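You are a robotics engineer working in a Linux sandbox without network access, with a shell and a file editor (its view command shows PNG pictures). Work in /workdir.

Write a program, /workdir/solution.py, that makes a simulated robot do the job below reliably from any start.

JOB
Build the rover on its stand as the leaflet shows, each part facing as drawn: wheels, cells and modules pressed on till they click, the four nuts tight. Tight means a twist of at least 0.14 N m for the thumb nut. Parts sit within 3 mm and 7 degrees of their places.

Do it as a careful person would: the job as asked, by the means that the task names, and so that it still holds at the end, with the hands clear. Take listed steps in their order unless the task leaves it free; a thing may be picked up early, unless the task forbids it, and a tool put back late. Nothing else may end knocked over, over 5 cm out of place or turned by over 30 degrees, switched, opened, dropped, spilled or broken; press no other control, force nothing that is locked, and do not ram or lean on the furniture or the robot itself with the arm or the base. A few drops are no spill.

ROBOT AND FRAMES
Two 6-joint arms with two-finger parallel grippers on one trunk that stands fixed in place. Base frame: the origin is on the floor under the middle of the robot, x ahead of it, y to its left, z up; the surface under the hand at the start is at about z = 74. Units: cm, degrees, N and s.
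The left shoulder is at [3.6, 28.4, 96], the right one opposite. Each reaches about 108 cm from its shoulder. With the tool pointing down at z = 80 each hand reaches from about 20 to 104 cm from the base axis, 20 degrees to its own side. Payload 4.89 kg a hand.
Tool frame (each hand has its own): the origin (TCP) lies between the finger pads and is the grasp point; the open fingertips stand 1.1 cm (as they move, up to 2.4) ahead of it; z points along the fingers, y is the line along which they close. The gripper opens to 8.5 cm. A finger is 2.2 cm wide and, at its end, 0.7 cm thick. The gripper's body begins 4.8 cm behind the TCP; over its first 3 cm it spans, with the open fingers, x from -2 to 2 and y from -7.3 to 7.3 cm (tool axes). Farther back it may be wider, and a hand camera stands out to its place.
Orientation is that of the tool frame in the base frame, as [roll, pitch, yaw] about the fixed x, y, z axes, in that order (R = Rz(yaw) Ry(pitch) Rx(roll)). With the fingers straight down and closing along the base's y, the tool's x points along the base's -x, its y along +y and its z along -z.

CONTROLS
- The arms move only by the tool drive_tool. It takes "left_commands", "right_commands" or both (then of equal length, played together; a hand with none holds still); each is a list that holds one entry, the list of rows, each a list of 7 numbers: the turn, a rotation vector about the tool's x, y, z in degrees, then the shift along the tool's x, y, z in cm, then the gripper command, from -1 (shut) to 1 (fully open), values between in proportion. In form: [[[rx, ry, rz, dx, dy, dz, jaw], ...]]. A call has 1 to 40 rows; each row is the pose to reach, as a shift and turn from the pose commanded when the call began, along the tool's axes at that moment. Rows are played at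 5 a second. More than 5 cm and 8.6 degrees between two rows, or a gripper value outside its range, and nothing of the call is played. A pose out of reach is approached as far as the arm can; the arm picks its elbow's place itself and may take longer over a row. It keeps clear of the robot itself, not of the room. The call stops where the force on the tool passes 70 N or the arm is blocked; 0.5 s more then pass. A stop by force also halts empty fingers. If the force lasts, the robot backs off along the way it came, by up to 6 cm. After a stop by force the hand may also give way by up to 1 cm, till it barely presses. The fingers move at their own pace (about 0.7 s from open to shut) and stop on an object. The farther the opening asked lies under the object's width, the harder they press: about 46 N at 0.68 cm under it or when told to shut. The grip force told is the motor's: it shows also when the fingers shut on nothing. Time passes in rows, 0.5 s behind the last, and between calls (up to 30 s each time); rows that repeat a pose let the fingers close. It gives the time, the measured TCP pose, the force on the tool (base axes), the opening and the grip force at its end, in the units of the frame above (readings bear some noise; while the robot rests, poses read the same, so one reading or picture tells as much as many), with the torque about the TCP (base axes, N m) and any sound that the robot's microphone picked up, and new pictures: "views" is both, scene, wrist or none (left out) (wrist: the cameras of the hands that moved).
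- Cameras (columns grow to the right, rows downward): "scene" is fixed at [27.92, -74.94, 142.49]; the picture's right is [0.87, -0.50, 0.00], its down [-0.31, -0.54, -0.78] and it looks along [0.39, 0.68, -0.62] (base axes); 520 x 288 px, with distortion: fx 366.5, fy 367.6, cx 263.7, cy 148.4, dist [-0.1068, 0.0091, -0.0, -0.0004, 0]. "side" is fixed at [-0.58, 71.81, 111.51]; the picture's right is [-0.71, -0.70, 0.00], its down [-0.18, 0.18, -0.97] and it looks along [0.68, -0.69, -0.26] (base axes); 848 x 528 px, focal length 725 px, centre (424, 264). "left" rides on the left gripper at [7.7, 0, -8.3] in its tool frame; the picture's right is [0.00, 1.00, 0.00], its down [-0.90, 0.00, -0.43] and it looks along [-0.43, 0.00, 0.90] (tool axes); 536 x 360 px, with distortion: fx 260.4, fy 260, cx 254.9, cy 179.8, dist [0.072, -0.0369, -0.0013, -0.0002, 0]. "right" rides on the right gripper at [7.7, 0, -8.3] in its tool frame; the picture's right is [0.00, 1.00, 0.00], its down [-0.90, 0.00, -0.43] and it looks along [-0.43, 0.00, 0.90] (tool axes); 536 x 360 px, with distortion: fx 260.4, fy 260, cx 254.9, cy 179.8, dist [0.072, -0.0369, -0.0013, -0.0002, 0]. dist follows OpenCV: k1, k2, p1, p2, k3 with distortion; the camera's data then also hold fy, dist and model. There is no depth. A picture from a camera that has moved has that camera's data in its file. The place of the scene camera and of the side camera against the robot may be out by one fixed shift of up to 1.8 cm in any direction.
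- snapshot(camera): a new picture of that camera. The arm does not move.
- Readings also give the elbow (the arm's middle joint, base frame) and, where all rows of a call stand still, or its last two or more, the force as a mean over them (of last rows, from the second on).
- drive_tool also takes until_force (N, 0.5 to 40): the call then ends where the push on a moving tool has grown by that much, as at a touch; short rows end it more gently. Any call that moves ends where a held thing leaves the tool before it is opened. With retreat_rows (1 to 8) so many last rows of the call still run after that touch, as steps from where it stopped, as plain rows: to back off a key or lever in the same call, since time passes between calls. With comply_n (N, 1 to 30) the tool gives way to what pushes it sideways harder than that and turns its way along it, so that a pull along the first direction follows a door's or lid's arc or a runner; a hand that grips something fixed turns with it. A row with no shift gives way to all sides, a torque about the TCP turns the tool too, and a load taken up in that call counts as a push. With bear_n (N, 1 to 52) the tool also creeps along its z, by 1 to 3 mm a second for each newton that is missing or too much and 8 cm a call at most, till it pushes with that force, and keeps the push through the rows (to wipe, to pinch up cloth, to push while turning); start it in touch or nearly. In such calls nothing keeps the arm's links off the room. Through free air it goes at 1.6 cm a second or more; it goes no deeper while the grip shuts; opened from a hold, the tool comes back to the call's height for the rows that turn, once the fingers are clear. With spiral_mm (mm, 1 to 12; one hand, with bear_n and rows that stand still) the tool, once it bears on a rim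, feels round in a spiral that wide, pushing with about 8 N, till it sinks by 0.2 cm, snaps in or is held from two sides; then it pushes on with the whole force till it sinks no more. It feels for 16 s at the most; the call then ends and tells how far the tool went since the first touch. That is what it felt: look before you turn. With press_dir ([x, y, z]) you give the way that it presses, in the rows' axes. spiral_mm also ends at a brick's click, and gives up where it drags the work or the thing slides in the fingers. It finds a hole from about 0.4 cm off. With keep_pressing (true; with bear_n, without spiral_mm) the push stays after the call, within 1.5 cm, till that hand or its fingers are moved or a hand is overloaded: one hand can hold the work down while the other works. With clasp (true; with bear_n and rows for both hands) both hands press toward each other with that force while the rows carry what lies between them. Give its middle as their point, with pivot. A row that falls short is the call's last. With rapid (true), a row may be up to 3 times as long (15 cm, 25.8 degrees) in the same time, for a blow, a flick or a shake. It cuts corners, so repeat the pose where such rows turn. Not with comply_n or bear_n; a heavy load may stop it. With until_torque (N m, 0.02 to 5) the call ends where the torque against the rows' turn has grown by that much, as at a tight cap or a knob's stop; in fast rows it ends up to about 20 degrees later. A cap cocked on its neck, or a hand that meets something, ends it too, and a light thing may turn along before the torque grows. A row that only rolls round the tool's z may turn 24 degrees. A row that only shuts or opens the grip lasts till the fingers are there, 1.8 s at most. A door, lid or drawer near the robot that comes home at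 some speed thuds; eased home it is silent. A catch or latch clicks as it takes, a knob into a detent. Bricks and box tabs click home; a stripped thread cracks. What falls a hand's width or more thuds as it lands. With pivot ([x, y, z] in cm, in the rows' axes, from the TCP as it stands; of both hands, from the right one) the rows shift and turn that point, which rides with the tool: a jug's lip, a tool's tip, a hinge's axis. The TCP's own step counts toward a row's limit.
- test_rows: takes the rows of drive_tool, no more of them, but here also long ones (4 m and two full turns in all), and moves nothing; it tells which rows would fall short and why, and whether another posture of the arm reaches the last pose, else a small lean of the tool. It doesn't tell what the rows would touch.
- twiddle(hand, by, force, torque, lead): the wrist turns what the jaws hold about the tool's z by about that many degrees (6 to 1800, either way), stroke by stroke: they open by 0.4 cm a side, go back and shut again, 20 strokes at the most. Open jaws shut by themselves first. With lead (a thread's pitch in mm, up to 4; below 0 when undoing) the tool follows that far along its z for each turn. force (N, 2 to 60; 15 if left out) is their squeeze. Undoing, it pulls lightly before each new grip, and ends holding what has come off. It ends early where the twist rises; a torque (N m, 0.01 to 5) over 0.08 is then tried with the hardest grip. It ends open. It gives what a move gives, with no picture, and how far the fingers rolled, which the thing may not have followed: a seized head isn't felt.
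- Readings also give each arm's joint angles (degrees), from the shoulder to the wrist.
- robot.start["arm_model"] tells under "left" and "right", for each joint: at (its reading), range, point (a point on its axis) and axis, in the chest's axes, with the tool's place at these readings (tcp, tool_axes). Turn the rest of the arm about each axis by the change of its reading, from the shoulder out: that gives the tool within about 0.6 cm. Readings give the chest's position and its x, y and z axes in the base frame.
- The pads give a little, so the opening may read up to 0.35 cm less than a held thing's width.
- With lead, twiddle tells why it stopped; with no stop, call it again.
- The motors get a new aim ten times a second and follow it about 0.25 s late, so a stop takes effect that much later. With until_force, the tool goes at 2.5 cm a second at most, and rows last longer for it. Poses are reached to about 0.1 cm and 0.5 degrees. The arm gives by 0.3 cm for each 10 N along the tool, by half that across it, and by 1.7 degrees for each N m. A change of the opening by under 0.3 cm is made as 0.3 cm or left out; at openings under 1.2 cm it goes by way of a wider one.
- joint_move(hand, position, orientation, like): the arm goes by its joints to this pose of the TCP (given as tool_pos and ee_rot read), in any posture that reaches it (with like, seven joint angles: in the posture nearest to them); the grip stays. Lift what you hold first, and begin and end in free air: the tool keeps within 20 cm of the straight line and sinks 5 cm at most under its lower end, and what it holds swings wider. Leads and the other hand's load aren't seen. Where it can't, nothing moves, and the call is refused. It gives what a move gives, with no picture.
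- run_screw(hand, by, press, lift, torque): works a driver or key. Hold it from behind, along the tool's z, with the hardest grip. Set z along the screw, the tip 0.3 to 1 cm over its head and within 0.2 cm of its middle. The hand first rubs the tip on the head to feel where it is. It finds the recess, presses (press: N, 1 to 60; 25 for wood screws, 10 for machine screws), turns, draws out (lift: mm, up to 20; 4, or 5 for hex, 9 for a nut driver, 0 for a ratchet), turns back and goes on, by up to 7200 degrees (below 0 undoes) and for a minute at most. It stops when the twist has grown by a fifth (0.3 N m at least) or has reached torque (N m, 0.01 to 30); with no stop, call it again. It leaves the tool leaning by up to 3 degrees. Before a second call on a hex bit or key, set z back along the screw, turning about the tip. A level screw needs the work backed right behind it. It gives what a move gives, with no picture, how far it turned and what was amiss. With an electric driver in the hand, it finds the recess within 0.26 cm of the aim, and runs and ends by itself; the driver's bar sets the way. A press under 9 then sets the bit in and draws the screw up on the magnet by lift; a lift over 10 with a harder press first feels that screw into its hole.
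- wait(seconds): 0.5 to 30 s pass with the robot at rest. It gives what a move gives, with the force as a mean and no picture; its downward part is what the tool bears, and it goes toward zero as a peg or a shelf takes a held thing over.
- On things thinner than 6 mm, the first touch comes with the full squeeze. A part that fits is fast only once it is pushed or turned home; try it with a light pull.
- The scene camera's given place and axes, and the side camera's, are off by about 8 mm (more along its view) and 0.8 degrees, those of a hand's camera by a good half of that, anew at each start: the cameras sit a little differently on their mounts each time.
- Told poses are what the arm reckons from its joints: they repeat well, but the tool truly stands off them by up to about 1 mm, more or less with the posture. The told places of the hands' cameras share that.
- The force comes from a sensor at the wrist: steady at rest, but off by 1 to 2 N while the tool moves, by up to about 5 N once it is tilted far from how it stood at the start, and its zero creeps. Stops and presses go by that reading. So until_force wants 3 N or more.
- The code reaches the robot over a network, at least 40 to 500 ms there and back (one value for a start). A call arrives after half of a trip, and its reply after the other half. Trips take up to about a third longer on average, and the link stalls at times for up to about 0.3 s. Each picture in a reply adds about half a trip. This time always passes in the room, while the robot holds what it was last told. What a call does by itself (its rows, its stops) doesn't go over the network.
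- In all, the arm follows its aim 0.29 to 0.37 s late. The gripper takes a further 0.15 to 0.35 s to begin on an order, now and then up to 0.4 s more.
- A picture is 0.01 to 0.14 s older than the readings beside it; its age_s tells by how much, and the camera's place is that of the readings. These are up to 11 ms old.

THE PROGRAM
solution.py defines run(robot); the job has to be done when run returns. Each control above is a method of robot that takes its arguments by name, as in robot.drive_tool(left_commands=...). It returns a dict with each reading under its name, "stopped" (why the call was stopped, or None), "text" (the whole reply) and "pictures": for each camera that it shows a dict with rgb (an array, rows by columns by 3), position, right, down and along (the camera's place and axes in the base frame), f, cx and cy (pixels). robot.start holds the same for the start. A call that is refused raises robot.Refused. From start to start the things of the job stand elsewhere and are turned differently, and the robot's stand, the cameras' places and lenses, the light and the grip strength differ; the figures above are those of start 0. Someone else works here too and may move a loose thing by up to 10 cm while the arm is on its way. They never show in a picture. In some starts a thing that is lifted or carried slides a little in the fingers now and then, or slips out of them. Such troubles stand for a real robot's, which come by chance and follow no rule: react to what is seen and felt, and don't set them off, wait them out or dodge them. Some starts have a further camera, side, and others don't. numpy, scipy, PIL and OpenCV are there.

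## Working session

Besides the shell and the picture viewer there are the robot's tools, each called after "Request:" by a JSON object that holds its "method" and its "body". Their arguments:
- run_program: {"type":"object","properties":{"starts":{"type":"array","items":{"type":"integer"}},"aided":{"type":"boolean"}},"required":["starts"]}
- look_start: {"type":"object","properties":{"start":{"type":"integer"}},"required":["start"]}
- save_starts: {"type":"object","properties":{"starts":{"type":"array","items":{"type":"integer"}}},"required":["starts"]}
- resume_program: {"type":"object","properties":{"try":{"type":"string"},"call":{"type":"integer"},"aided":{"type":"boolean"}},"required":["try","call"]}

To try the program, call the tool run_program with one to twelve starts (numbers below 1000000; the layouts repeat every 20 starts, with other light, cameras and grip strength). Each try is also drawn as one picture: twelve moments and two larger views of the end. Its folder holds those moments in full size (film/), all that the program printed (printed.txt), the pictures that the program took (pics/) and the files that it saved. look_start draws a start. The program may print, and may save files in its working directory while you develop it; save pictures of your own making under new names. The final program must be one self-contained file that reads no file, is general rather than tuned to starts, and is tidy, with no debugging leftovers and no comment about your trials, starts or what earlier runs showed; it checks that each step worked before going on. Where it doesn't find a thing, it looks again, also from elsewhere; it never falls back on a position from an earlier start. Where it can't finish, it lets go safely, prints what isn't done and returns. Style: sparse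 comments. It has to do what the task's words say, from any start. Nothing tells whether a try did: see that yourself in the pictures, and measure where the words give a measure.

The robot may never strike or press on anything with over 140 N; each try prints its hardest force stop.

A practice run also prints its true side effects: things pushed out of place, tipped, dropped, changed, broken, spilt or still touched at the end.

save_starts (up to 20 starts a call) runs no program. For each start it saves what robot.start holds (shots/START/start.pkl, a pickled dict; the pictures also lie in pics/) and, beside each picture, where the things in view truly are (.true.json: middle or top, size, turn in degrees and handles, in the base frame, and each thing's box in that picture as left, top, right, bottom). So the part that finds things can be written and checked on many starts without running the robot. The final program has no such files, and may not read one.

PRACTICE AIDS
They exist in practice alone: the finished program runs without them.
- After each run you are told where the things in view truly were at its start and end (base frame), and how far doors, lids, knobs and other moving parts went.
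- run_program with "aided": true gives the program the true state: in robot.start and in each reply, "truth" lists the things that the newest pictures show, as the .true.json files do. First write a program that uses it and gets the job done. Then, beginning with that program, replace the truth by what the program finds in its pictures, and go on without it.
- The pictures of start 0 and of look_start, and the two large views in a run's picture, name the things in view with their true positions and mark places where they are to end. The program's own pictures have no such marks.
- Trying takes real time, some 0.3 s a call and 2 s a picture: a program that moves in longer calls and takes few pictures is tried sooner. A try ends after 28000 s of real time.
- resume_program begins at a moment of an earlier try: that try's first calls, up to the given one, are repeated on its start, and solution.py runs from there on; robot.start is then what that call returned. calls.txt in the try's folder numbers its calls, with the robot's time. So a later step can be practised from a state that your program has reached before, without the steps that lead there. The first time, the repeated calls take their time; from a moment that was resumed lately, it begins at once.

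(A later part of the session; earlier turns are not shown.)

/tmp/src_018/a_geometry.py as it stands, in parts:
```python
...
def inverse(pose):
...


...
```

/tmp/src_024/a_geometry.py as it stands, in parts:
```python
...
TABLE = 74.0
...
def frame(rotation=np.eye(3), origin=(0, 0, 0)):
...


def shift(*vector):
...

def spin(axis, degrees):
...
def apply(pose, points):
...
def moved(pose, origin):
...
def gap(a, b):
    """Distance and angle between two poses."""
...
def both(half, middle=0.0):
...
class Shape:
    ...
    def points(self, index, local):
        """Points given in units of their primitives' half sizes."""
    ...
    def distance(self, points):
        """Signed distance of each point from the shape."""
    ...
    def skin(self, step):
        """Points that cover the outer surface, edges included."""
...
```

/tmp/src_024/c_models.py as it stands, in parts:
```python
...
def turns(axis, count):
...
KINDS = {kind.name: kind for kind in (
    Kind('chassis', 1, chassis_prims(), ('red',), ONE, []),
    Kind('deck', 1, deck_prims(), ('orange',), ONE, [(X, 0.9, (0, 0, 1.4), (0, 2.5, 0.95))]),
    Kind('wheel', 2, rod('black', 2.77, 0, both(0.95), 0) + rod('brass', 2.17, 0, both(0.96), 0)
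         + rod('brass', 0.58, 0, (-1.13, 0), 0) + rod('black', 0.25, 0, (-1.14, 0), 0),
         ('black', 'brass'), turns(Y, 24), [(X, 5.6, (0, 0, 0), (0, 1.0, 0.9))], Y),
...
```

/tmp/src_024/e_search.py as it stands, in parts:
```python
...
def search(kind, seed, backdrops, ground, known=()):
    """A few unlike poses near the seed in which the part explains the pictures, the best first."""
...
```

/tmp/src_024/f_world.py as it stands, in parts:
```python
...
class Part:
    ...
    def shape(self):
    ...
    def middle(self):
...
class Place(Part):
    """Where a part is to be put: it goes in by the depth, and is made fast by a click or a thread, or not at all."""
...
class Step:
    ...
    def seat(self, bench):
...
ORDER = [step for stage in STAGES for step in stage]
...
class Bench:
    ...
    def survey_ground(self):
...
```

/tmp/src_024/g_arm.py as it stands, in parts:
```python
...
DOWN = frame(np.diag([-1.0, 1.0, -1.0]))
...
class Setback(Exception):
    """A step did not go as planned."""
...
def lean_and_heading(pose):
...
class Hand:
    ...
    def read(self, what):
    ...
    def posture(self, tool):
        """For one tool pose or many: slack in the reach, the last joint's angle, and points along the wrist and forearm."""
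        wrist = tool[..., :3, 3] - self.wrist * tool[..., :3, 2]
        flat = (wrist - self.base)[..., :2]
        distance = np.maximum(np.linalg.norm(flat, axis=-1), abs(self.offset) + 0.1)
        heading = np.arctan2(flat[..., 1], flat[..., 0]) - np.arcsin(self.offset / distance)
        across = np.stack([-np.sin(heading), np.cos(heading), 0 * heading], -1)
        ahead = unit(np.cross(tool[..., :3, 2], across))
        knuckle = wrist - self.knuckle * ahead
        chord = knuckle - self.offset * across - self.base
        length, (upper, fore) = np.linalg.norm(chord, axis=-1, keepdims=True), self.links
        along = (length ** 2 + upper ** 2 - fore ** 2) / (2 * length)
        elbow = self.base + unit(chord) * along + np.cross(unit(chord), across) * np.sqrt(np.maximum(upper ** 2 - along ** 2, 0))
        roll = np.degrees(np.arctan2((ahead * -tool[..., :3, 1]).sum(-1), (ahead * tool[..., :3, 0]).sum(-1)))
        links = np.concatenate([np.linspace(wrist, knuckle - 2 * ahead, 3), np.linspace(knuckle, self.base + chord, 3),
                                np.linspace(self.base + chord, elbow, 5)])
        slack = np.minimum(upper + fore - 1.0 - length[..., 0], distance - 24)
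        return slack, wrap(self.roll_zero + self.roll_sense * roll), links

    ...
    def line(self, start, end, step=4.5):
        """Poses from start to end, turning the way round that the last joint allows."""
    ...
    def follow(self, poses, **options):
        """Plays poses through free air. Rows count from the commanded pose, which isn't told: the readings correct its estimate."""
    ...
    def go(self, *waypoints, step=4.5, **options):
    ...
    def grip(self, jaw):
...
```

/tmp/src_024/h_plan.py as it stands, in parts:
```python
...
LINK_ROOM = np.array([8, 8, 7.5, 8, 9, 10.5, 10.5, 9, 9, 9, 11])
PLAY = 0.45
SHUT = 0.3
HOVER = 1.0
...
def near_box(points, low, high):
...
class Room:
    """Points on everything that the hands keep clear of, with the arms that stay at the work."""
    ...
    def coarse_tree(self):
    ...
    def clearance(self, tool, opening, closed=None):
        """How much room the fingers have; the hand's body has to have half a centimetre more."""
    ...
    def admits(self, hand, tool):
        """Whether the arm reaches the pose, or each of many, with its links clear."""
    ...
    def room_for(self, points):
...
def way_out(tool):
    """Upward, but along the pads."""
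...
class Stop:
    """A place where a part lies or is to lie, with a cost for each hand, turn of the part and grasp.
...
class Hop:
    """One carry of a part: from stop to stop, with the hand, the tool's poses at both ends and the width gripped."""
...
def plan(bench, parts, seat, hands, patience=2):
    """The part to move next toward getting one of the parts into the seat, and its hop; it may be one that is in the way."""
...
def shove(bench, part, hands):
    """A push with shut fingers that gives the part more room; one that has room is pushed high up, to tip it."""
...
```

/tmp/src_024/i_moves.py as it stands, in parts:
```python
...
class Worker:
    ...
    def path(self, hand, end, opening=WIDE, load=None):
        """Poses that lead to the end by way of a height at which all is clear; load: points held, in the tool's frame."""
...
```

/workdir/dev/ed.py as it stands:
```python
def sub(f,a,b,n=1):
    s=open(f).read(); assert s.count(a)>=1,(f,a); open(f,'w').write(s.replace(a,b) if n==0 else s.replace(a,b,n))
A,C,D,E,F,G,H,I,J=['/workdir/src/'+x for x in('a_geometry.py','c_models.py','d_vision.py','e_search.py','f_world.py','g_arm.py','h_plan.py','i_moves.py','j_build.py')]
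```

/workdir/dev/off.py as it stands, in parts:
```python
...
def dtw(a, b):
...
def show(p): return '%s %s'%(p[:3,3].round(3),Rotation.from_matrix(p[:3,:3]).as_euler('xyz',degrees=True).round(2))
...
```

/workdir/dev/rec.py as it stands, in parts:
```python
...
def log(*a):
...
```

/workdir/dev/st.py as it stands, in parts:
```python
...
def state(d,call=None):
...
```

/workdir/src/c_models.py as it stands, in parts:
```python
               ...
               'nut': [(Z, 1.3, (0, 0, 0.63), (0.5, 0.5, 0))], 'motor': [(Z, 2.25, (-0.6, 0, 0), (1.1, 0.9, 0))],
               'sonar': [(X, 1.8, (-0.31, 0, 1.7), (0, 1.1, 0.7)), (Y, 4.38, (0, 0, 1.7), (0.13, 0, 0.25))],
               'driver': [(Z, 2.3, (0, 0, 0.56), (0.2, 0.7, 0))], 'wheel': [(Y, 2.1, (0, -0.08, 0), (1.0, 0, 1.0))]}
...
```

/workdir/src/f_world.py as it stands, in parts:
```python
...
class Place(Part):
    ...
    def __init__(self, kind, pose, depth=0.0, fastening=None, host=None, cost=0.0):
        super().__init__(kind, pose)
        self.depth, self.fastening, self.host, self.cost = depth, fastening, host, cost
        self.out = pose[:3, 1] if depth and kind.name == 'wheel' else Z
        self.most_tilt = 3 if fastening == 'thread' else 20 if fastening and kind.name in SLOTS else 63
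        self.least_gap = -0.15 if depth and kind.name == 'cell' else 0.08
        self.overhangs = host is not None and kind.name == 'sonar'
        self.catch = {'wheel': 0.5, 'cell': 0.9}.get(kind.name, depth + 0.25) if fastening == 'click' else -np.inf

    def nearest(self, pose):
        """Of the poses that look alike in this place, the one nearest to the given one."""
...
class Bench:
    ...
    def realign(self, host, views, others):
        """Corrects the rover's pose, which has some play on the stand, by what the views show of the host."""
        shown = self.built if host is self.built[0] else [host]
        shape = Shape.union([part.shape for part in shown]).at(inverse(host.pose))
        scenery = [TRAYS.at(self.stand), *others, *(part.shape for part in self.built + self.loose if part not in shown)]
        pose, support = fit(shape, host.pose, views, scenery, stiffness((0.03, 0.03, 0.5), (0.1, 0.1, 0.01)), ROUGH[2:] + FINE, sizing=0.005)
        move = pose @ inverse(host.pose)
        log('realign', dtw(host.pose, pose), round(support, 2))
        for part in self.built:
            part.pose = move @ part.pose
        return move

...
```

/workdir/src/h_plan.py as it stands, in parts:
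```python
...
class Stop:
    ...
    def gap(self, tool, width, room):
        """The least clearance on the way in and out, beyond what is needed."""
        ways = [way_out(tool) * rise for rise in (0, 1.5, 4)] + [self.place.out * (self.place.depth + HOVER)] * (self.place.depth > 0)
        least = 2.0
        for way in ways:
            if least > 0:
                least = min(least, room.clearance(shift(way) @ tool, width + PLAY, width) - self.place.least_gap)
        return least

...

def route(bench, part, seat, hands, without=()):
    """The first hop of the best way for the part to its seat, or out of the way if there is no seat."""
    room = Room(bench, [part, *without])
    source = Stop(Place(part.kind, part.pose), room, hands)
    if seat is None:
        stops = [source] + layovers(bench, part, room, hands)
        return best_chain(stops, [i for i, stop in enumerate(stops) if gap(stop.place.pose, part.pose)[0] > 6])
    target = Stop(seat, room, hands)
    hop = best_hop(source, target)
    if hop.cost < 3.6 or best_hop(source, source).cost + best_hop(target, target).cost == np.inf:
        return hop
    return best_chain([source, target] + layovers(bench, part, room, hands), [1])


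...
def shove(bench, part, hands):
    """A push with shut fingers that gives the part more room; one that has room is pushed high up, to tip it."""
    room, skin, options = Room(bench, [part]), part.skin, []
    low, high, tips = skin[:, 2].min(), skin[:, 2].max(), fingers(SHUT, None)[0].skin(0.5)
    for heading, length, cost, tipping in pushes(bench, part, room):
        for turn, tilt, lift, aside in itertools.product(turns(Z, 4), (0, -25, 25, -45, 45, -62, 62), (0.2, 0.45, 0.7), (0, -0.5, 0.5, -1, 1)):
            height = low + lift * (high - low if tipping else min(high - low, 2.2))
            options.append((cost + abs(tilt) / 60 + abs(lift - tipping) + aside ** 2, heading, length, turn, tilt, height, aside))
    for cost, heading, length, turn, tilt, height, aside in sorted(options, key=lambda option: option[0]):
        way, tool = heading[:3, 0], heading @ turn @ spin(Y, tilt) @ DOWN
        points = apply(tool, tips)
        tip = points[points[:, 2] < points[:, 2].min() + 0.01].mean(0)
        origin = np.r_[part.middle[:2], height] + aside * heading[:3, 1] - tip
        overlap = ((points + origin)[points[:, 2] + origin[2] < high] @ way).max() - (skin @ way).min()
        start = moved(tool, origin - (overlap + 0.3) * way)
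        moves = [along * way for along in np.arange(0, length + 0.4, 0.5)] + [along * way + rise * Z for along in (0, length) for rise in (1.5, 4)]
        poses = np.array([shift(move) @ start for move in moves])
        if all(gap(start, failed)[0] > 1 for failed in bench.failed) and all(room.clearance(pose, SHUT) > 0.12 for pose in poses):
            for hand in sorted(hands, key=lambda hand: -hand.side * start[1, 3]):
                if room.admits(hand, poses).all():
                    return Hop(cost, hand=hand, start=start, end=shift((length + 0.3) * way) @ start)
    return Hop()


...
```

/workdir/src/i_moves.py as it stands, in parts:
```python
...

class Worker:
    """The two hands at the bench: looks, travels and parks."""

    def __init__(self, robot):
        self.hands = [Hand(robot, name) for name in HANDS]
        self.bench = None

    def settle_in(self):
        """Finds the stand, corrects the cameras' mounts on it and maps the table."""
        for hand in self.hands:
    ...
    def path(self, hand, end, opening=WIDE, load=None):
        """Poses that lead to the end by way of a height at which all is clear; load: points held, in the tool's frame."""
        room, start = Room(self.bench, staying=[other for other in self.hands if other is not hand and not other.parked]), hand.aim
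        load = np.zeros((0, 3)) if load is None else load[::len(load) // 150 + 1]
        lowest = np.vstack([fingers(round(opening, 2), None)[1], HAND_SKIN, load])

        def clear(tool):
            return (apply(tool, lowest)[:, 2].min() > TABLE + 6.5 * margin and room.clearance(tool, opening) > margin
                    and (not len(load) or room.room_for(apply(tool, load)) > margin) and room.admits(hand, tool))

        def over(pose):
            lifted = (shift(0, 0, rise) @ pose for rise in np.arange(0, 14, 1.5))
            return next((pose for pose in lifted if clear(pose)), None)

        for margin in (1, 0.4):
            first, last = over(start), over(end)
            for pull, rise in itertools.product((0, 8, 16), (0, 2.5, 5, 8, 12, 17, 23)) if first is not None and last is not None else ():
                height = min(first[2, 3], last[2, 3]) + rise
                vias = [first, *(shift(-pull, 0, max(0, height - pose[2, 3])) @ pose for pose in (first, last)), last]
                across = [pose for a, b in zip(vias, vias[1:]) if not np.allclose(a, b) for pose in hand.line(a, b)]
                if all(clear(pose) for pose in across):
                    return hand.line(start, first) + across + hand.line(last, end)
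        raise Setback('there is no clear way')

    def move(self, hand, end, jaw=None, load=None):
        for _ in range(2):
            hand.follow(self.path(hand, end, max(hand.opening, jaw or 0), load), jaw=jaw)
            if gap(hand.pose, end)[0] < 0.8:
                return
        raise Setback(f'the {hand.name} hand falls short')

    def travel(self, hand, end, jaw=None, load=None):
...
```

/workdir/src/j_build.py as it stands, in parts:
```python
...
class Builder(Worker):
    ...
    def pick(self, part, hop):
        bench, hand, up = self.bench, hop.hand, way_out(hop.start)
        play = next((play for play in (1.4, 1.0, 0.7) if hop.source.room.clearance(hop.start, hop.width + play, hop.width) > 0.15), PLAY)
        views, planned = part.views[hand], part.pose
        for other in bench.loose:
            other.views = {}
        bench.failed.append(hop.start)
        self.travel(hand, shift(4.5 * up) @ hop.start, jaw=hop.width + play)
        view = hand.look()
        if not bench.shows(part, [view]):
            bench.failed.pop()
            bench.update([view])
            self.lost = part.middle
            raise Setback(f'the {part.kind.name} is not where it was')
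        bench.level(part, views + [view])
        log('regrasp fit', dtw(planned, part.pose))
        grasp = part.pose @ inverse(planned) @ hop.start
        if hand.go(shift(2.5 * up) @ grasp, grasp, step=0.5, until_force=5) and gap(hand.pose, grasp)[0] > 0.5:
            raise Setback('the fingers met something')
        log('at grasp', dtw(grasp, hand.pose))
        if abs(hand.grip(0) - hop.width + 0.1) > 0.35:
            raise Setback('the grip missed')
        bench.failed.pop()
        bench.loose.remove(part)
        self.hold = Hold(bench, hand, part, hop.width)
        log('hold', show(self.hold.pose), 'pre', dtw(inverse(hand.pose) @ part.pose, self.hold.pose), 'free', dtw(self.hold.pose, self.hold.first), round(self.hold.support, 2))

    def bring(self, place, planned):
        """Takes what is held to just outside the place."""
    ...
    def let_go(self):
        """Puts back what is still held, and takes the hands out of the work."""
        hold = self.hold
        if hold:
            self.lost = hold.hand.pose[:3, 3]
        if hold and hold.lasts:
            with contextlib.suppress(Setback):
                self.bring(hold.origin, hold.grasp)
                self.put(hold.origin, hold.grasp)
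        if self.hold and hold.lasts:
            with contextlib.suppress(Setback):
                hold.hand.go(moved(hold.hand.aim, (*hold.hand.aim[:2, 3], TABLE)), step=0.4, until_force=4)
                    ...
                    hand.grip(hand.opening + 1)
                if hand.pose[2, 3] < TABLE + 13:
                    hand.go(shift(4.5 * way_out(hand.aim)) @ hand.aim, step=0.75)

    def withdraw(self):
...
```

```bash
cd /workdir/dev; cat > /tmp/e1.py <<'E'
from ed import *
sub(G,"""        slack = np.minimum(upper + fore - 1.0 - length[..., 0], distance - 24)
""","""        toward_forearm = -np.sign(self.offset) * (tool[..., :3, 2] * across).sum(-1)
        slack = np.min([upper + fore - 1.0 - length[..., 0], length[..., 0] - 16, distance - 24, 60 * (0.8 - toward_forearm)], axis=0)
""")
E
PYTHONPATH=.:$PYTHONPATH python3 /tmp/e1.py; cat > /tmp/t46.py <<'E'
from st import *
def P(p,r): return frame(Rotation.from_euler('xyz',r,degrees=True).as_matrix(),p)
def why(room,h,t):
    slack,roll,links=h.posture(t)
    d=room.coarse_tree.query(links)[0]-LINK_ROOM
    return 'slack %.1f roll %.0f linkroom %.1f minz %.1f wall %.1f other %.1f clr %.2f'%(slack,roll,d.min(),links[:,2].min()-TABLE-11,room.wall-4-links[:,0].max(),np.linalg.norm(links[:,:2]-h.base[:2]*(1,-1),axis=-1).min()-30,room.clearance(t,3.4))
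w=state('024_start58',760); b=w.bench; h=w.hands[1]; room=Room(b); print(b.rim,show(b.stand),show(h.aim))
t=P([97.446,-28.372,76.953],[179.98,15.01,133.32])
for r in (0,4.5,6,9,12): print(r,why(room,h,shift(0,0,r)@t))
print('start',why(room,h,h.aim))
for p in h.line(h.aim,shift(0,0,6)@t): print('  ',why(room,h,p))
E
OMP_NUM_THREADS=1 PYTHONPATH=.:$PYTHONPATH python3 /tmp/t46.py; cd ..; n=$(grep "no clear way" runs/024_start45/log.txt | head -1| sed 's/^\[\([0-9]*\).*/\1/'); A=1 W=220 dev/lg.sh 024_start45 $((n-8)) $((n+8)) 'twiddle|look' | head -24;  W=150 dev/lg.sh 024_start58 761 900 | grep -E 'plan|SETB' | head -24
```

```text
(array([ 48., -56.]), array([110.,  63.])) [70.046  2.997 74.021] [-0.04 -0.04 -0.03] [ 93.102 -27.669  87.353] [179.99   9.5  171.92]
0 slack 2.5 roll 49 linkroom 0.2 minz 13.3 wall 12.9 other 61.2 clr 0.44
4.5 slack 2.3 roll 49 linkroom 2.3 minz 17.8 wall 12.9 other 61.0 clr 0.30
6 slack 2.1 roll 49 linkroom 2.9 minz 19.3 wall 12.9 other 60.9 clr -0.22
9 slack 1.7 roll 49 linkroom 4.6 minz 22.3 wall 12.9 other 60.8 clr -0.81
12 slack 1.2 roll 49 linkroom 6.6 minz 25.3 wall 12.9 other 60.7 clr -0.91
start slack 6.0 roll 9 linkroom 9.7 minz 24.3 wall 16.9 other 60.6 clr 2.00
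   slack 5.3 roll 16 linkroom 8.6 minz 23.5 wall 16.2 other 60.7 clr 0.55
   slack 4.7 roll 22 linkroom 7.5 minz 22.7 wall 15.5 other 60.7 clr -0.04
   slack 4.1 roll 29 linkroom 6.3 minz 21.8 wall 14.9 other 60.8 clr -0.46
   slack 3.4 roll 36 linkroom 5.2 minz 21.0 wall 14.2 other 60.8 clr -0.86
   slack 2.8 roll 42 linkroom 4.1 minz 20.1 wall 13.5 other 60.8 clr -1.03
   slack 2.1 roll 49 linkroom 2.9 minz 19.3 wall 12.9 other 60.9 clr -0.22
[627] l drive_tool 14 t1489 [65.17 38.85 82.89] F [-0.2 -0.1 -0.9] T [0.01 -0.07 -0.04] w 8.51 g 0.0 
[628] inspected driver d[0.035 -0.025 0.004] r[0.29 0.01 0.54] [65.056 38.962 75.709] [180. -0.02 135.4] [2.75 0.42 0.47]
[628] plan driver [65.056 38.962 75.709] [180. -0.02 135.4] left 4.29 [63.661 40.338 76.654] [180. 44.98 135.4] -> [66.967 38.941 76.559] [180. -54.79 180.] layover
[629] l drive_tool 10 t1494 [63.62 40.33 81.19] F [0.6 1.5 -0.3] T [-0.19 0.05 -0.23] w 4.03 g 0.1 
[630] regrasp fit d[0.002 -0.008 0.007] r[0.01 0.01 -0.1]
[631] l drive_tool 10 {'until_force': 5} t1497 [63.64 40.34 76.65] F [0.6 1.8 0.] T [-0.2 0.09 -0.24] w 4.03 g 0.1 
[631] at grasp d[-0.025 0.008 -0.011] r[0.07 0.17 0.03]
[632] l drive_tool 4 t1499 [63.63 40.35 76.65] F [0.3 2.3 0.2] T [-0.25 0.06 -0.26] w 2.6 g 38.9 
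[633] hold [-0.776 0.003 2.065] [0.06 44.58 -0.01] pre d[-0.017 -0.009 -0.005] r[0.07 -0.25 -0.13] free d[-0.01 -0. -0.002] r[-0.01 -0.27 0.01] 0.34
[634] l drive_tool 5 t1501 [63.63 40.32 79.67] F [0.9 2.3 -1.1] T [-0.3 0.05 -0.32] w 2.6 g 38.5 
[634] SETBACK there is no clear way
[635] l drive_tool 5 t1503 [63.64 40.39 77.61] F [0.6 2.2 -0.4] T [-0.24 0.08 -0.26] w 2.6 g 38.5 
[636] review d[-0.004 -0.008 -0.05] r[0.03 0.1 -0.05] aside 0.034 0.35 0.34
[636] left 0.97 F 0.0 d[0.007 0.031 0.967] r[0.13 -0.06 -0.07] False
[637] l drive_tool 4 {'until_force': 7} t1505 [63.61 40.35 76.9] F [0.4 1.8 0.] T [-0.19 0.08 -0.23] w 2.6 g 38.5 
[638] l drive_tool 5 {'until_force': 7} t1507 [63.64 40.37 76.68] F [0.6 1.3 2.6] T [-0.26 0.08 -0.25] w 2.6 g 39.1 
[639] l drive_tool 3 t1508 [63.64 40.37 76.68] F [0.6 2.1 0.1] T [-0.23 0.09 -0.26] w 2.6 g 38.8 
[640] l drive_tool 4 t1510 [63.64 40.37 76.68] F [0.7 1.8 0.] T [-0.2 0.12 -0.25] w 3.08 g 0.1 
[641] l drive_tool 7 t1512 [63.59 40.37 81.22] F [0.3 1.4 -0.9] T [-0.2 0.02 -0.2] w 3.08 g 0.1 
[642] l drive_tool 7 t1514 [63.6 40.38 85.71] F [0.7 1.5 -0.9] T [-0.23 0.04 -0.26] w 3.08 g 0.0 
[642] SAVED 642 ==== 16 driver
[642] plan driver [65.067 38.968 75.703] [179.86 -0.08 135.32] left 4.34 [63.673 40.343 76.65] [179.8 44.92 135.18] -> [66.395 40.32 76.559] [180. -54.79 -135.] layover
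[765] plan radio [98.045 -29.07 74.99] [57.84 -89.98 -104.38] right 1.93 [97.414 -28.405 76.974] [-179.98 -14.99 -46.54] -> [66.394 -33.366 76.954] [-
[765] SETBACK there is no clear way
[766] plan radio [98.045 -29.07 74.99] [57.84 -89.98 -104.38] right 2.96 [97.414 -28.405 76.974] [179.98 14.99 133.46] -> [84.72 -32.01 76.954] [180. 
[770] plan radio [98.071 -29.021 74.967] [107.85 -89.98 -154.48] right 2.98 [97.44 -28.355 76.951] [179.98 15.01 133.37] -> [84.72 -32.01 76.954] [180
[770] SETBACK there is no clear way
[770] plan radio [98.071 -29.021 74.967] [107.85 -89.98 -154.48] right 3.69 [97.44 -28.355 76.951] [-179.98 -15.01 -46.63] -> [66.394 -33.366 76.954] 
[775] plan radio [98.041 -29.069 74.992] [58.37 -89.98 -104.96] right 3.45 [97.41 -28.403 76.976] [-179.98 -14.99 -46.59] -> [66.394 -33.366 76.954] [
[775] SETBACK there is no clear way
[776] plan radio [98.041 -29.069 74.992] [58.37 -89.98 -104.96] right 4.44 [97.41 -28.403 76.976] [179.98 14.99 133.41] -> [84.72 -32.01 76.954] [180.
[780] plan radio [98.077 -29.02 74.963] [108.83 -89.98 -155.48] right 4.48 [97.447 -28.353 76.947] [179.98 15.01 133.35] -> [84.72 -32.01 76.954] [180
[780] SETBACK there is no clear way
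[780] plan radio [98.077 -29.02 74.963] [108.83 -89.98 -155.48] right 5.2 [97.447 -28.353 76.947] [-179.98 -15.01 -46.65] -> [66.394 -33.366 76.954] [
[785] plan radio [98.036 -29.063 74.984] [62.68 -89.98 -109.24] right 4.94 [97.405 -28.397 76.968] [-179.98 -14.99 -46.57] -> [66.394 -33.366 76.954] 
[785] SETBACK there is no clear way
[786] plan radio [98.036 -29.063 74.984] [62.68 -89.98 -109.24] right 5.92 [97.405 -28.397 76.968] [179.98 14.99 133.43] -> [84.72 -32.01 76.954] [180
[790] plan radio [98.062 -29.045 74.971] [103.8 -89.98 -150.48] right 5.96 [97.432 -28.378 76.955] [179.98 15.01 133.32] -> [84.72 -32.01 76.954] [180
[790] SETBACK there is no clear way
[790] plan radio [98.062 -29.045 74.971] [103.8 -89.98 -150.48] right 6.59 [97.432 -28.378 76.955] [-179.98 -15.01 -46.68] -> [66.394 -33.366 76.954] 
[795] plan radio [98.029 -29.08 74.994] [55.5 -89.98 -102.07] right 6.36 [97.398 -28.414 76.978] [-179.98 -14.99 -46.57] -> [66.394 -33.366 76.954] [-
[795] SETBACK there is no clear way
[796] plan radio [98.029 -29.08 74.994] [55.5 -89.98 -102.07] right 7.39 [97.398 -28.414 76.978] [179.98 14.99 133.43] -> [84.72 -32.01 76.954] [180. 
[800] plan radio [98.063 -29.051 74.971] [114.46 -89.98 -161.19] right 7.45 [97.433 -28.383 76.955] [179.98 15.01 133.27] -> [84.72 -32.01 76.954] [18
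[800] SETBACK there is no clear way
[800] plan radio [98.063 -29.051 74.971] [114.46 -89.98 -161.19] right 8.08 [97.433 -28.383 76.955] [-179.98 -15.01 -46.73] -> [66.394 -33.366 76.954]
```

```bash
cd /workdir; python3 - <<'E'
import glob,re,collections,numpy as np
S=collections.defaultdict(list)
for d in sorted(glob.glob('runs/02[24]_start*')):
    kind=None; L=open(d+'/log.txt').read().split('\n')
    for i,l in enumerate(L):
        m=re.search(r'==== \d+ (\w+)',l)
        if m: kind=m.group(1)
        m=re.search(r'\] realign .* (\S+)$',l)
        if m and not d.endswith('55'): S[(kind,'check' if 'CHECK' in L[i+1] else 'put')].append((float(m.group(1)),d[-11:],l.split()[0]))
for k,v in S.items():
    v.sort(); print(k,len(v),np.percentile([x[0] for x in v],[0,5,50,95]).round(2),v[:2])
E
grep -E 'realign' runs/024_start55/log.txt | tail -n +30 | awk '{print $NF}' | head -70 | tr '\n' ' '
```

```text
('motor', 'put') 45 [0.41 0.45 0.53 0.6 ] [(0.41, '024_start48', '[120'), (0.44, '024_start51', '[115')]
('motor', 'check') 49 [0.41 0.44 0.51 0.56] [(0.41, '024_start51', '[126'), (0.42, '024_start48', '[131')]
('wheel', 'put') 46 [0.28 0.31 0.35 0.47] [(0.28, '022_start23', '[113'), (0.29, '024_start49', '[126')]
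('wheel', 'check') 46 [0.36 0.39 0.44 0.52] [(0.36, '024_start52', '[217'), (0.37, '022_start38', '[171')]
('cell', 'put') 46 [0.29 0.3  0.38 0.43] [(0.29, '022_start22', '[251'), (0.29, '022_start37', '[235')]
('cell', 'check') 46 [0.29 0.32 0.36 0.4 ] [(0.29, '022_start37', '[246'), (0.31, '022_start37', '[221')]
('spacer', 'put') 93 [0.29 0.31 0.37 0.47] [(0.29, '022_start22', '[326'), (0.3, '024_start46', '[366')]
('spacer', 'check') 95 [0.29 0.32 0.36 0.41] [(0.29, '024_start50', '[338'), (0.31, '022_start22', '[337')]
('deck', 'put') 22 [0.2  0.22 0.26 0.31] [(0.2, '024_start48', '[416'), (0.22, '022_start39', '[347')]
('deck', 'check') 22 [0.21 0.22 0.25 0.27] [(0.21, '022_start38', '[336'), (0.22, '022_start22', '[388')]
('nut', 'put') 88 [0.22 0.29 0.36 0.45] [(0.22, '022_start24', '[456'), (0.25, '024_start45', '[455')]
('nut', 'check') 44 [0.31 0.31 0.38 0.42] [(0.31, '022_start27', '[393'), (0.31, '022_start37', '[449')]
('board', 'put') 20 [0.34 0.37 0.44 0.55] [(0.34, '024_start51', '[576'), (0.37, '022_start25', '[452')]
('board', 'check') 20 [0.31 0.33 0.38 0.44] [(0.31, '024_start40', '[543'), (0.33, '024_start48', '[559')]
('driver', 'put') 30 [0.28 0.31 0.42 0.5 ] [(0.28, '024_start45', '[724'), (0.3, '024_start45', '[728')]
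('driver', 'check') 19 [0.29 0.31 0.37 0.43] [(0.29, '024_start45', '[767'), (0.31, '024_start52', '[603')]
('sonar', 'put') 38 [0.01 0.03 0.27 0.5 ] [(0.01, '022_start25', '[620'), (0.02, '022_start25', '[691')]
('sonar', 'check') 16 [0.27 0.28 0.32 0.41] [(0.27, '022_start24', '[622'), (0.29, '022_start27', '[669')]
('radio', 'put') 16 [0.41 0.41 0.46 0.52] [(0.41, '024_start48', '[676'), (0.41, '024_start52', '[742')]
('radio', 'check') 16 [0.26 0.27 0.31 0.37] [(0.26, '022_start24', '[668'), (0.27, '024_start45', '[899')]
0.11 0.11 0.1 0.1 0.01 0.01 0.09 0.01 0.01 0.01 0.01 0.01 0.01 0.01 0.01 0.01 0.01 0.01 0.01 0.01 0.01 0.01 0.01 0.01 0.01 0.01 0.02 0.01 0.01 0.02 0.02 0.02 0.02 0.02 0.02 0.02 0.02 0.02 0.02 0.02 0.01 0.02 0.01 0.05 0.05 0.05 0.04 0.04 0.04 0.04 0.03 0.03 0.04 0.03 0.03 0.04 0.03 0.03 0.02 0.03 0.02 0.02 0.01 0.01 0.01 0.01 0.01 0.01 0.01 0.01 
```

```bash
cd /workdir/dev; cat > /tmp/e2.py <<'E'
from ed import *
# rover displaced
sub(F,"""        log('realign', dtw(host.pose, pose), round(support, 2))
""","""        log('realign', dtw(host.pose, pose), round(support, 2))
        if support < 0.13:
            raise Setback('the rover does not stand as it did')
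""")
# slide out
sub(F,"""        self.catch = {'wheel': 0.5, 'cell': 0.9}.get(kind.name, depth + 0.25) if fastening == 'click' else -np.inf
""","""        self.catch = {'wheel': 0.5, 'cell': 0.9}.get(kind.name, depth + 0.25) if fastening == 'click' else -np.inf
        self.slide = np.zeros(3)
""")
sub(H,"""        ways = [way_out(tool) * rise for rise in (0, 1.5, 4)] + [self.place.out * (self.place.depth + HOVER)] * (self.place.depth > 0)
        least = 2.0
""","""        place, least = self.place, 2.0
        ways = [way_out(tool) * rise for rise in (0, 1.5, 4)] + [place.out * (place.depth + HOVER)] * (place.depth > 0)
        if place.slide.any():
            ways += [place.slide / 2] + [place.slide + way for way in ways]
""")
sub(H,"width + PLAY, width) - self.place.least_gap)","width + PLAY, width) - place.least_gap)")
sub(H,'''def route(bench, part, seat, hands, without=()):
    """The first hop of the best way for the part to its seat, or out of the way if there is no seat."""
    room = Room(bench, [part, *without])
    source = Stop(Place(part.kind, part.pose), room, hands)
''','''def slide_out(bench, part, room):
    """The level move that a part needs before it can be lifted without hooking the rover, or None if none will do."""
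    def gaps(points, moves):
        near = near_box(points, part.skin.min(0) + np.min(moves, axis=0) - 0.5, part.skin.max(0) + np.max(moves, axis=0) + 0.5)
        return np.array([part.shape.distance(near - move).min(initial=0.5) for move in moves])

    rover, lift = np.vstack([built.skin for built in bench.built]), np.arange(0, 7, 0.4)[:, None] * Z
    above = gaps(rover, lift)
    if part.middle[2] > TABLE + 3.1 or above.min() > min(0.15, above[0] - 0.15):
        return np.zeros(3)
    beside = room.points[room.points[:, 2] > part.skin[:, 2].min() + 0.2]
    for length, heading in itertools.product(np.arange(1, 7.0), turns(Z, 16)):
        along = gaps(beside, np.arange(0, length + 0.1, 0.5)[:, None] * heading[:3, 0])
        if along.min() > min(along[0], 0) - 0.1 and gaps(rover, lift + length * heading[:3, 0]).min() > 0.45:
            return length * heading[:3, 0]
    return None


def route(bench, part, seat, hands, without=()):
    """The first hop of the best way for the part to its seat, or out of the way if there is no seat."""
    room, origin = Room(bench, [part, *without]), Place(part.kind, part.pose)
    origin.slide = slide_out(bench, part, room)
    if origin.slide is None:
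        return Hop()
    source = Stop(origin, room, hands)
''')
sub(J,"""            raise Setback('the grip missed')
        bench.failed.pop()
""","""            raise Setback('the grip missed')
        slide = shift(hop.source.place.slide)
        if hop.source.place.slide.any() and hand.go(slide @ hand.aim, step=0.3, until_force=6):
            raise Setback('it is stuck')
        part.pose = slide @ part.pose
        bench.failed.pop()
""")
# shove: real contact
sub(H,"""        overlap = ((points + origin)[points[:, 2] + origin[2] < high] @ way).max() - (skin @ way).min()
        start = moved(tool, origin - (overlap + 0.3) * way)
        moves = [along * way for along in np.arange(0, length + 0.4, 0.5)] + [along * way + rise * Z for along in (0, length) for rise in (1.5, 4)]
        poses = np.array([shift(move) @ start for move in moves])
        if all(gap(start, failed)[0] > 1 for failed in bench.failed) and all(room.clearance(pose, SHUT) > 0.12 for pose in poses):
            for hand in sorted(hands, key=lambda hand: -hand.side * start[1, 3]):
                if room.admits(hand, poses).all():
                    return Hop(cost, hand=hand, start=start, end=shift((length + 0.3) * way) @ start)
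    return Hop()
""","""        points = (points + origin)[points[:, 2] + origin[2] < high]
        clear = (skin @ way).min() - (points @ way).max() - 0.3
        start = moved(tool, origin + clear * way)
        if any(gap(start, failed)[0] < 1 for failed in bench.failed) or room.clearance(start, SHUT) < 0.12:
            continue
        length += next((run for run in np.arange(0.25, 3.1, 0.25) if part.shape.distance(points + (clear + run) * way).min() < 0), np.inf)
        if length < np.inf:
            moves = [run * way for run in np.arange(0.5, length, 0.5)] + [run * way + rise * Z for run in (0, length) for rise in (0, 1.5, 4)]
            poses = np.array([shift(move) @ start for move in moves])
            for hand in sorted(hands, key=lambda hand: -hand.side * start[1, 3]):
                if room.admits(hand, poses).all() and all(room.clearance(pose, SHUT) > 0.12 for pose in poses):
                    return Hop(cost, hand=hand, start=start, end=shift(length * way) @ start)
    return Hop()
""")
sub(C,"(Y, 4.38, (0, 0, 1.7), (0.13, 0, 0.25))],","(Y, 4.38, (0, 0, 1.7), (0.13, 0, 0.25)),\n                         (Z, 3.45, (0.05, 0, 1.05), (0.18, 0.7, 0))],")
# path
sub(I,'''        def clear(tool):
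            return (apply(tool, lowest)[:, 2].min() > TABLE + 6.5 * margin and room.clearance(tool, opening) > margin
                    and (not len(load) or room.room_for(apply(tool, load)) > margin) and room.admits(hand, tool))

        def over(pose):
            lifted = (shift(0, 0, rise) @ pose for rise in np.arange(0, 14, 1.5))
            return next((pose for pose in lifted if clear(pose)), None)

        for margin in (1, 0.4):
            first, last = over(start), over(end)
''','''        def clear(tool, margin):
            return (apply(tool, lowest)[:, 2].min() > TABLE + 6.5 * margin and room.clearance(tool, opening) > margin
                    and (not len(load) or room.room_for(apply(tool, load)) > margin) and room.admits(hand, tool))

        def over(pose, margin):
            for rise in np.arange(0, 14, 1.5):
                if clear(shift(0, 0, rise) @ pose, margin):
                    return shift(0, 0, rise) @ pose
                if rise and room.clearance(shift(0, 0, rise) @ pose, opening) < min(room.clearance(pose, opening), 0) - 0.1:
                    break
            return None

        for margin in (1, 0.4):
            first, last = over(start, margin), over(end, margin)
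''')
sub(I,'''                if all(clear(pose) for pose in across):
                    return hand.line(start, first) + across + hand.line(last, end)
        raise Setback('there is no clear way')

    def move(self, hand, end, jaw=None, load=None):
        for _ in range(2):
            hand.follow(self.path(hand, end, max(hand.opening, jaw or 0), load), jaw=jaw)
            if gap(hand.pose, end)[0] < 0.8:
                return
        raise Setback(f'the {hand.name} hand falls short')
''','''                if all(clear(pose, margin) for pose in across):
                    return hand.line(start, first) + across + hand.line(last, end)
        log('DETOUR')
        return detour(hand, start, end, lambda tool: clear(tool, min(0.8, 0.12 * gap(tool, start)[0], 0.12 * gap(tool, end)[0])))

    def move(self, hand, end, jaw=None, load=None):
        """Goes to the end; an arm that can't get there goes back the way it came."""
        if jaw is not None and jaw < hand.opening - 0.5 and Room(self.bench).clearance(shift(0, 0, 2) @ end, hand.opening) < 0.5:
            hand.grip(jaw)
        for _ in range(2):
            poses = [hand.aim] + self.path(hand, end, max(hand.opening, jaw or 0), load)
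            try:
                hand.follow(poses[1:], jaw=jaw)
            except Setback:
                if 'out of reach' in hand.reply['text']:
                    reached = np.argmin([np.dot(gap(pose, hand.pose), (1, 0.5)) for pose in poses])
                    hand.go(*poses[max(reached - 1, 0)::-1])
                raise
            if gap(hand.pose, end)[0] < 0.8:
                return
        raise Setback(f'the {hand.name} hand falls short')
''')
sub(I,'''class Worker:
''','''def detour(hand, start, end, clear):
    """Slow poses from start to end that are all clear, found by growing random ways out of both."""
    def joins(a, b):
        return all(clear(pose) for pose in hand.line(a, b, 4.5)[:-1]) and all(clear(pose) for pose in hand.line(a, b, 1.5)[:-1])

    random, ways = np.random.default_rng(0), ([[start]], [[end]])
    for side in (0, 1) * 700:
        way = ways[side][random.integers(len(ways[side]))]
        (lean, heading), size = lean_and_heading(way[-1]), random.uniform(0.2, 1)
        lean = lean * (1 - size * random.random()) + random.normal(size=3) * (0.15, 0.15, 0) * size
        pose = frame(Rotation.from_rotvec(lean).as_matrix(), way[-1][:3, 3] + random.normal((-2, 0, 3), 6) * size)
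        pose = pose @ spin(Z, heading + random.normal() * 40 * size) @ DOWN
        if clear(pose) and joins(way[-1], pose):
            ways[side].append(way + [pose])
            for other in sorted(ways[1 - side], key=lambda other: np.dot(gap(other[-1], pose), (1, 0.2)) + 3 * len(other))[:3]:
                if joins(pose, other[-1]):
                    vias = (way + [pose] + other[::-1])[::-1 if side else 1]
                    return [pose for a, b in zip(vias, vias[1:]) for pose in hand.line(a, b, 1.5)]
    raise Setback('there is no clear way')


class Worker:
''')
sub(J,"""                if hand.pose[2, 3] < TABLE + 13:
                    hand.go(shift(4.5 * way_out(hand.aim)) @ hand.aim, step=0.75)
""","""                lifted = shift(4.5 * way_out(hand.aim)) @ hand.aim
                if hand.pose[2, 3] < TABLE + 13 and (hand.pose[2, 3] < TABLE + 5 or self.roomier(lifted, hand)):
                    hand.go(lifted, step=0.75)

    def roomier(self, pose, hand):
        room = Room(self.bench)
        return room.clearance(pose, hand.opening) >= min(room.clearance(hand.aim, hand.opening), 0.3)
""")
E
PYTHONPATH=.:$PYTHONPATH python3 /tmp/e2.py; cat > /tmp/t47.py <<'E'
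from st import *
def P(p,r): return frame(Rotation.from_euler('xyz',r,degrees=True).as_matrix(),p)
def fix(w):
    w.bench.ground=w.bench.survey_ground(); return w
def tp(w,h,a,e,opening,load=None):
    h.aim=a; t=time.time()
    try:
        ps=w.path(h,e,opening,load); room=Room(w.bench); print('  path',len(ps),'minclr %.2f'%min(room.clearance(p,opening) for p in ps),'%.1fs'%(time.time()-t))
    except Setback as s: print('  ',s,'%.1fs'%(time.time()-t))
w=fix(state('024_start58',760)); b=w.bench; h=w.hands[1]; a=h.aim
for g in (P([97.446,-28.372,76.953],[179.98,15.01,133.32]),P([97.446,-28.372,76.953],[-179.98,-15.01,-46.68])):
    for op in (8.5,3.4): tp(w,h,a,shift(0,0,4.5)@g,op)
    radio=next(p for p in b.loose if p.kind.name=='radio'); b.loose.remove(radio)
    tp(w,h,shift(0,0,3)@g,P([84.72,-32.01,77.954],[180,15,180]),2.0,apply(inverse(g),radio.skin)); b.loose.append(radio)
    tp(w,h,shift(0,0,4.5)@g,h.park,3.4)
w=fix(state('024_start45',642)); b=w.bench; h=w.hands[0]; d=next(p for p in b.loose if p.kind.name=='driver'); b.loose.remove(d)
g=P([63.661,40.338,76.654],[180,44.98,135.4]); tp(w,h,shift(0,0,3)@g,P([66.967,38.941,77.559],[180,-54.79,180]),2.6,apply(inverse(g),d.skin))
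print('--- 55 board'); w=fix(state('024_start55',550)); b=w.bench
p=Part(KINDS['board'],P([64.166,10.025,74.693],[0.59,-20.44,-70.56])); b.loose.append(p); t=time.time()
part,hop=plan(b,[p],ORDER[15].seat(b),w.hands); print(hop.cost,hop.source.place.slide,show(hop.start),time.time()-t)
print('--- 53 sonar'); w=fix(state('024_start53',640)); b=w.bench
p=Part(KINDS['sonar'],P([59.102,0.555,75.981],[-72.67,44.48,90.25])); b.loose=[q for q in b.loose if q.kind.name!='sonar']+[p]; t=time.time()
part,hop=plan(b,[p],ORDER[17].seat(b),w.hands); print(hop.cost,hop.hand and (hop.source.place.slide,hop.width,show(hop.start)),time.time()-t)
t=time.time(); s=shove(b,p,w.hands); print(s.cost,s.hand and (show(s.start),show(s.end)),time.time()-t)
E
OMP_NUM_THREADS=1 PYTHONPATH=.:$PYTHONPATH python3 /tmp/t47.py
```

```text
  path 14 minclr 0.30 0.1s
  path 14 minclr 0.30 0.1s
  path 21 minclr 0.68 0.2s
  path 48 minclr 0.99 0.7s
  path 25 minclr 0.30 0.1s
  path 25 minclr 0.30 0.1s
  path 20 minclr 0.74 0.1s
  path 48 minclr 0.99 0.8s
  path 24 minclr 0.33 0.1s
--- 55 boardTraceback (most recent call last):
  File "/tmp/t47.py", line 20, in <module>
    part,hop=plan(b,[p],ORDER[15].seat(b),w.hands); print(hop.cost,hop.source.place.slide,show(hop.start),time.time()-t)
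                                                                   ^^^^^^^^^^^^^^^^
AttributeError: 'NoneType' object has no attribute 'place'
```

```bash
cd /workdir/dev; cat > /tmp/t48.py <<'E'
from st import *
def P(p,r): return frame(Rotation.from_euler('xyz',r,degrees=True).as_matrix(),p)
def fix(w):
    w.bench.ground=w.bench.survey_ground(); return w
print('--- 55 board'); w=fix(state('024_start55',550)); b=w.bench
p=Part(KINDS['board'],P([64.166,10.025,74.693],[0.59,-20.44,-70.56])); b.loose.append(p); t=time.time()
print(show(b.stand),p.middle,[(q.kind.name,q.middle.round(1)) for q in b.loose]); print('slide',slide_out(b,p,Room(b,[p])),time.time()-t)
rover=np.vstack([q.skin for q in b.built]); near=near_box(rover,p.skin.min(0)-1,p.skin.max(0)+(1,1,8))
print([round(p.shape.distance(near-Z*h).min(),2) for h in np.arange(0,7,0.4)])
part,hop=plan(b,[p],ORDER[15].seat(b),w.hands); print(part.kind.name,hop.cost,time.time()-t)
t=time.time(); s=shove(b,p,w.hands); print(s.cost,s.hand and (show(s.start),show(s.end)),time.time()-t)
print('--- 53 sonar'); w=fix(state('024_start53',640)); b=w.bench
p=Part(KINDS['sonar'],P([59.102,0.555,75.981],[-72.67,44.48,90.25])); b.loose=[q for q in b.loose if q.kind.name!='sonar']+[p]; t=time.time()
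part,hop=plan(b,[p],ORDER[17].seat(b),w.hands); print(hop.cost,hop.hand and (hop.source.place.slide,hop.width,show(hop.start)),time.time()-t)
t=time.time(); s=shove(b,p,w.hands); print(s.cost,s.hand and (show(s.start),show(s.end)),time.time()-t)
E
OMP_NUM_THREADS=1 PYTHONPATH=.:$PYTHONPATH python3 /tmp/t48.py; cat t20.py
```

```text
--- 55 board
[54.996 18.004 73.988] [-0.05  0.04  0.02] [64.136 10.26  75.323] [('radio', array([41.1, 26.1, 75. ])), ('sonar', array([69. , 11. , 74.9])), ('driver', array([ 48.5, -15.5,  74.9])), ('board', array([64.1, 10.3, 75.3]))]
slide [-0.383 -0.924  0.   ] 0.13630938529968262
[np.float64(0.85), np.float64(0.48), np.float64(0.12), np.float64(0.0), np.float64(-0.05), np.float64(0.12), np.float64(0.26), np.float64(0.4), np.float64(0.55), np.float64(0.56), np.float64(0.55), np.float64(0.53), np.float64(0.16), np.float64(0.09), np.float64(0.09), np.float64(0.12), np.float64(0.19), np.float64(0.21)]
board inf 11.628042459487915
1.2475040317816657 ('[67.541 14.136 76.99 ] [180. -25. 150.]', '[66.041 11.538 76.99 ] [180. -25. 150.]') 7.253466367721558
--- 53 sonar
4.32342456998694 (array([-0.383, -0.924,  0.   ]), np.float64(3.45), '[58.105 -0.633 77.582] [-163.13  -42.93   66.24]') 3.2789692878723145
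inf None 24.666126012802124
from t18 import *
from multiprocessing import Pool
import warnings; warnings.simplefilter('ignore')
def one(seed):
    r=np.random.default_rng(seed); s=r.choice([8,10,11,12,13,14]); w=state('020_start%d'%s,45); b=w.bench; H=w.hands
    i=r.integers(len(ORDER)); step=ORDER[i]; k=step.kind
    if k.name=='deck': return None
    for st in ORDER[:i]:
        seat=st.seat(b); b.built.append(Part(st.kind,seat.pose)); b.loose.remove(next(p for p in b.loose if p.kind is st.kind))
    b.ground=b.survey_ground(); part=next(p for p in b.loose if p.kind is k)
    others=Shape.union(b.scenery(part)); rests=resting(k)[1]
    want=r.choice(['near','near','aboard'])
    for _ in range(3000):
        pose=spin(Z,r.uniform(0,360))@rests[r.integers(len(rests))]
        xy=r.uniform((-16,-30),(16,30))
        pose=moved(pose,apply(b.stand,(*xy,0))-apply(pose,k.middle)); sk=apply(pose,k.skin)
        if want=='near':
            pose=shift(0,0,TABLE-sk[:,2].min())@pose; d=others.distance(apply(pose,k.skin[::2])).min()
            if 0<d<0.6 and (np.abs(xy)>(8.5,5)).any(): break
        else:
            pose=b.ground.settle(k,pose[None])[0]; sk=apply(pose,k.skin); d=others.distance(sk)
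            low=sk[d<0.12]
            if sk[:,2].min()>TABLE+2.3 and d.min()>-0.08 and len(low)>3:
                m=apply(pose,k.middle)[:2]
                try:
                    if ConvexHull(low[:,:2]-m,qhull_options='QJ').equations[:,2].max()<0.1: break
                except Exception: pass
    else: return None
    part.pose=k.squared(pose); rel=inverse(b.stand)@part.pose
    try: txt=chain(b,part,step.seat(b),H)
    except Exception as e:
        import traceback; txt='ERR '+traceback.format_exc()
    return seed,s,i,k.name,want,apply(rel,k.middle).round(1),rel[2,:3].round(1),txt
if __name__=='__main__':
    R=[x for x in Pool(2).map(one,list(map(int,sys.argv[1:])) if len(sys.argv)>3 else range(int(sys.argv[1]),int(sys.argv[2])),1) if x]
    for want in('near','aboard'):
        Q=[x for x in R if x[4]==want]; bad=[x for x in Q if 'NONE' in x[-1] or 'ERR' in x[-1] or x[-1].count('>')>5]
        print(want,len(Q),'shoved',sum('shove' in x[-1] for x in Q),'bad',len(bad))
        for x in bad: print('  ',*x[:4],*x[5:7],x[-1][:200])
```

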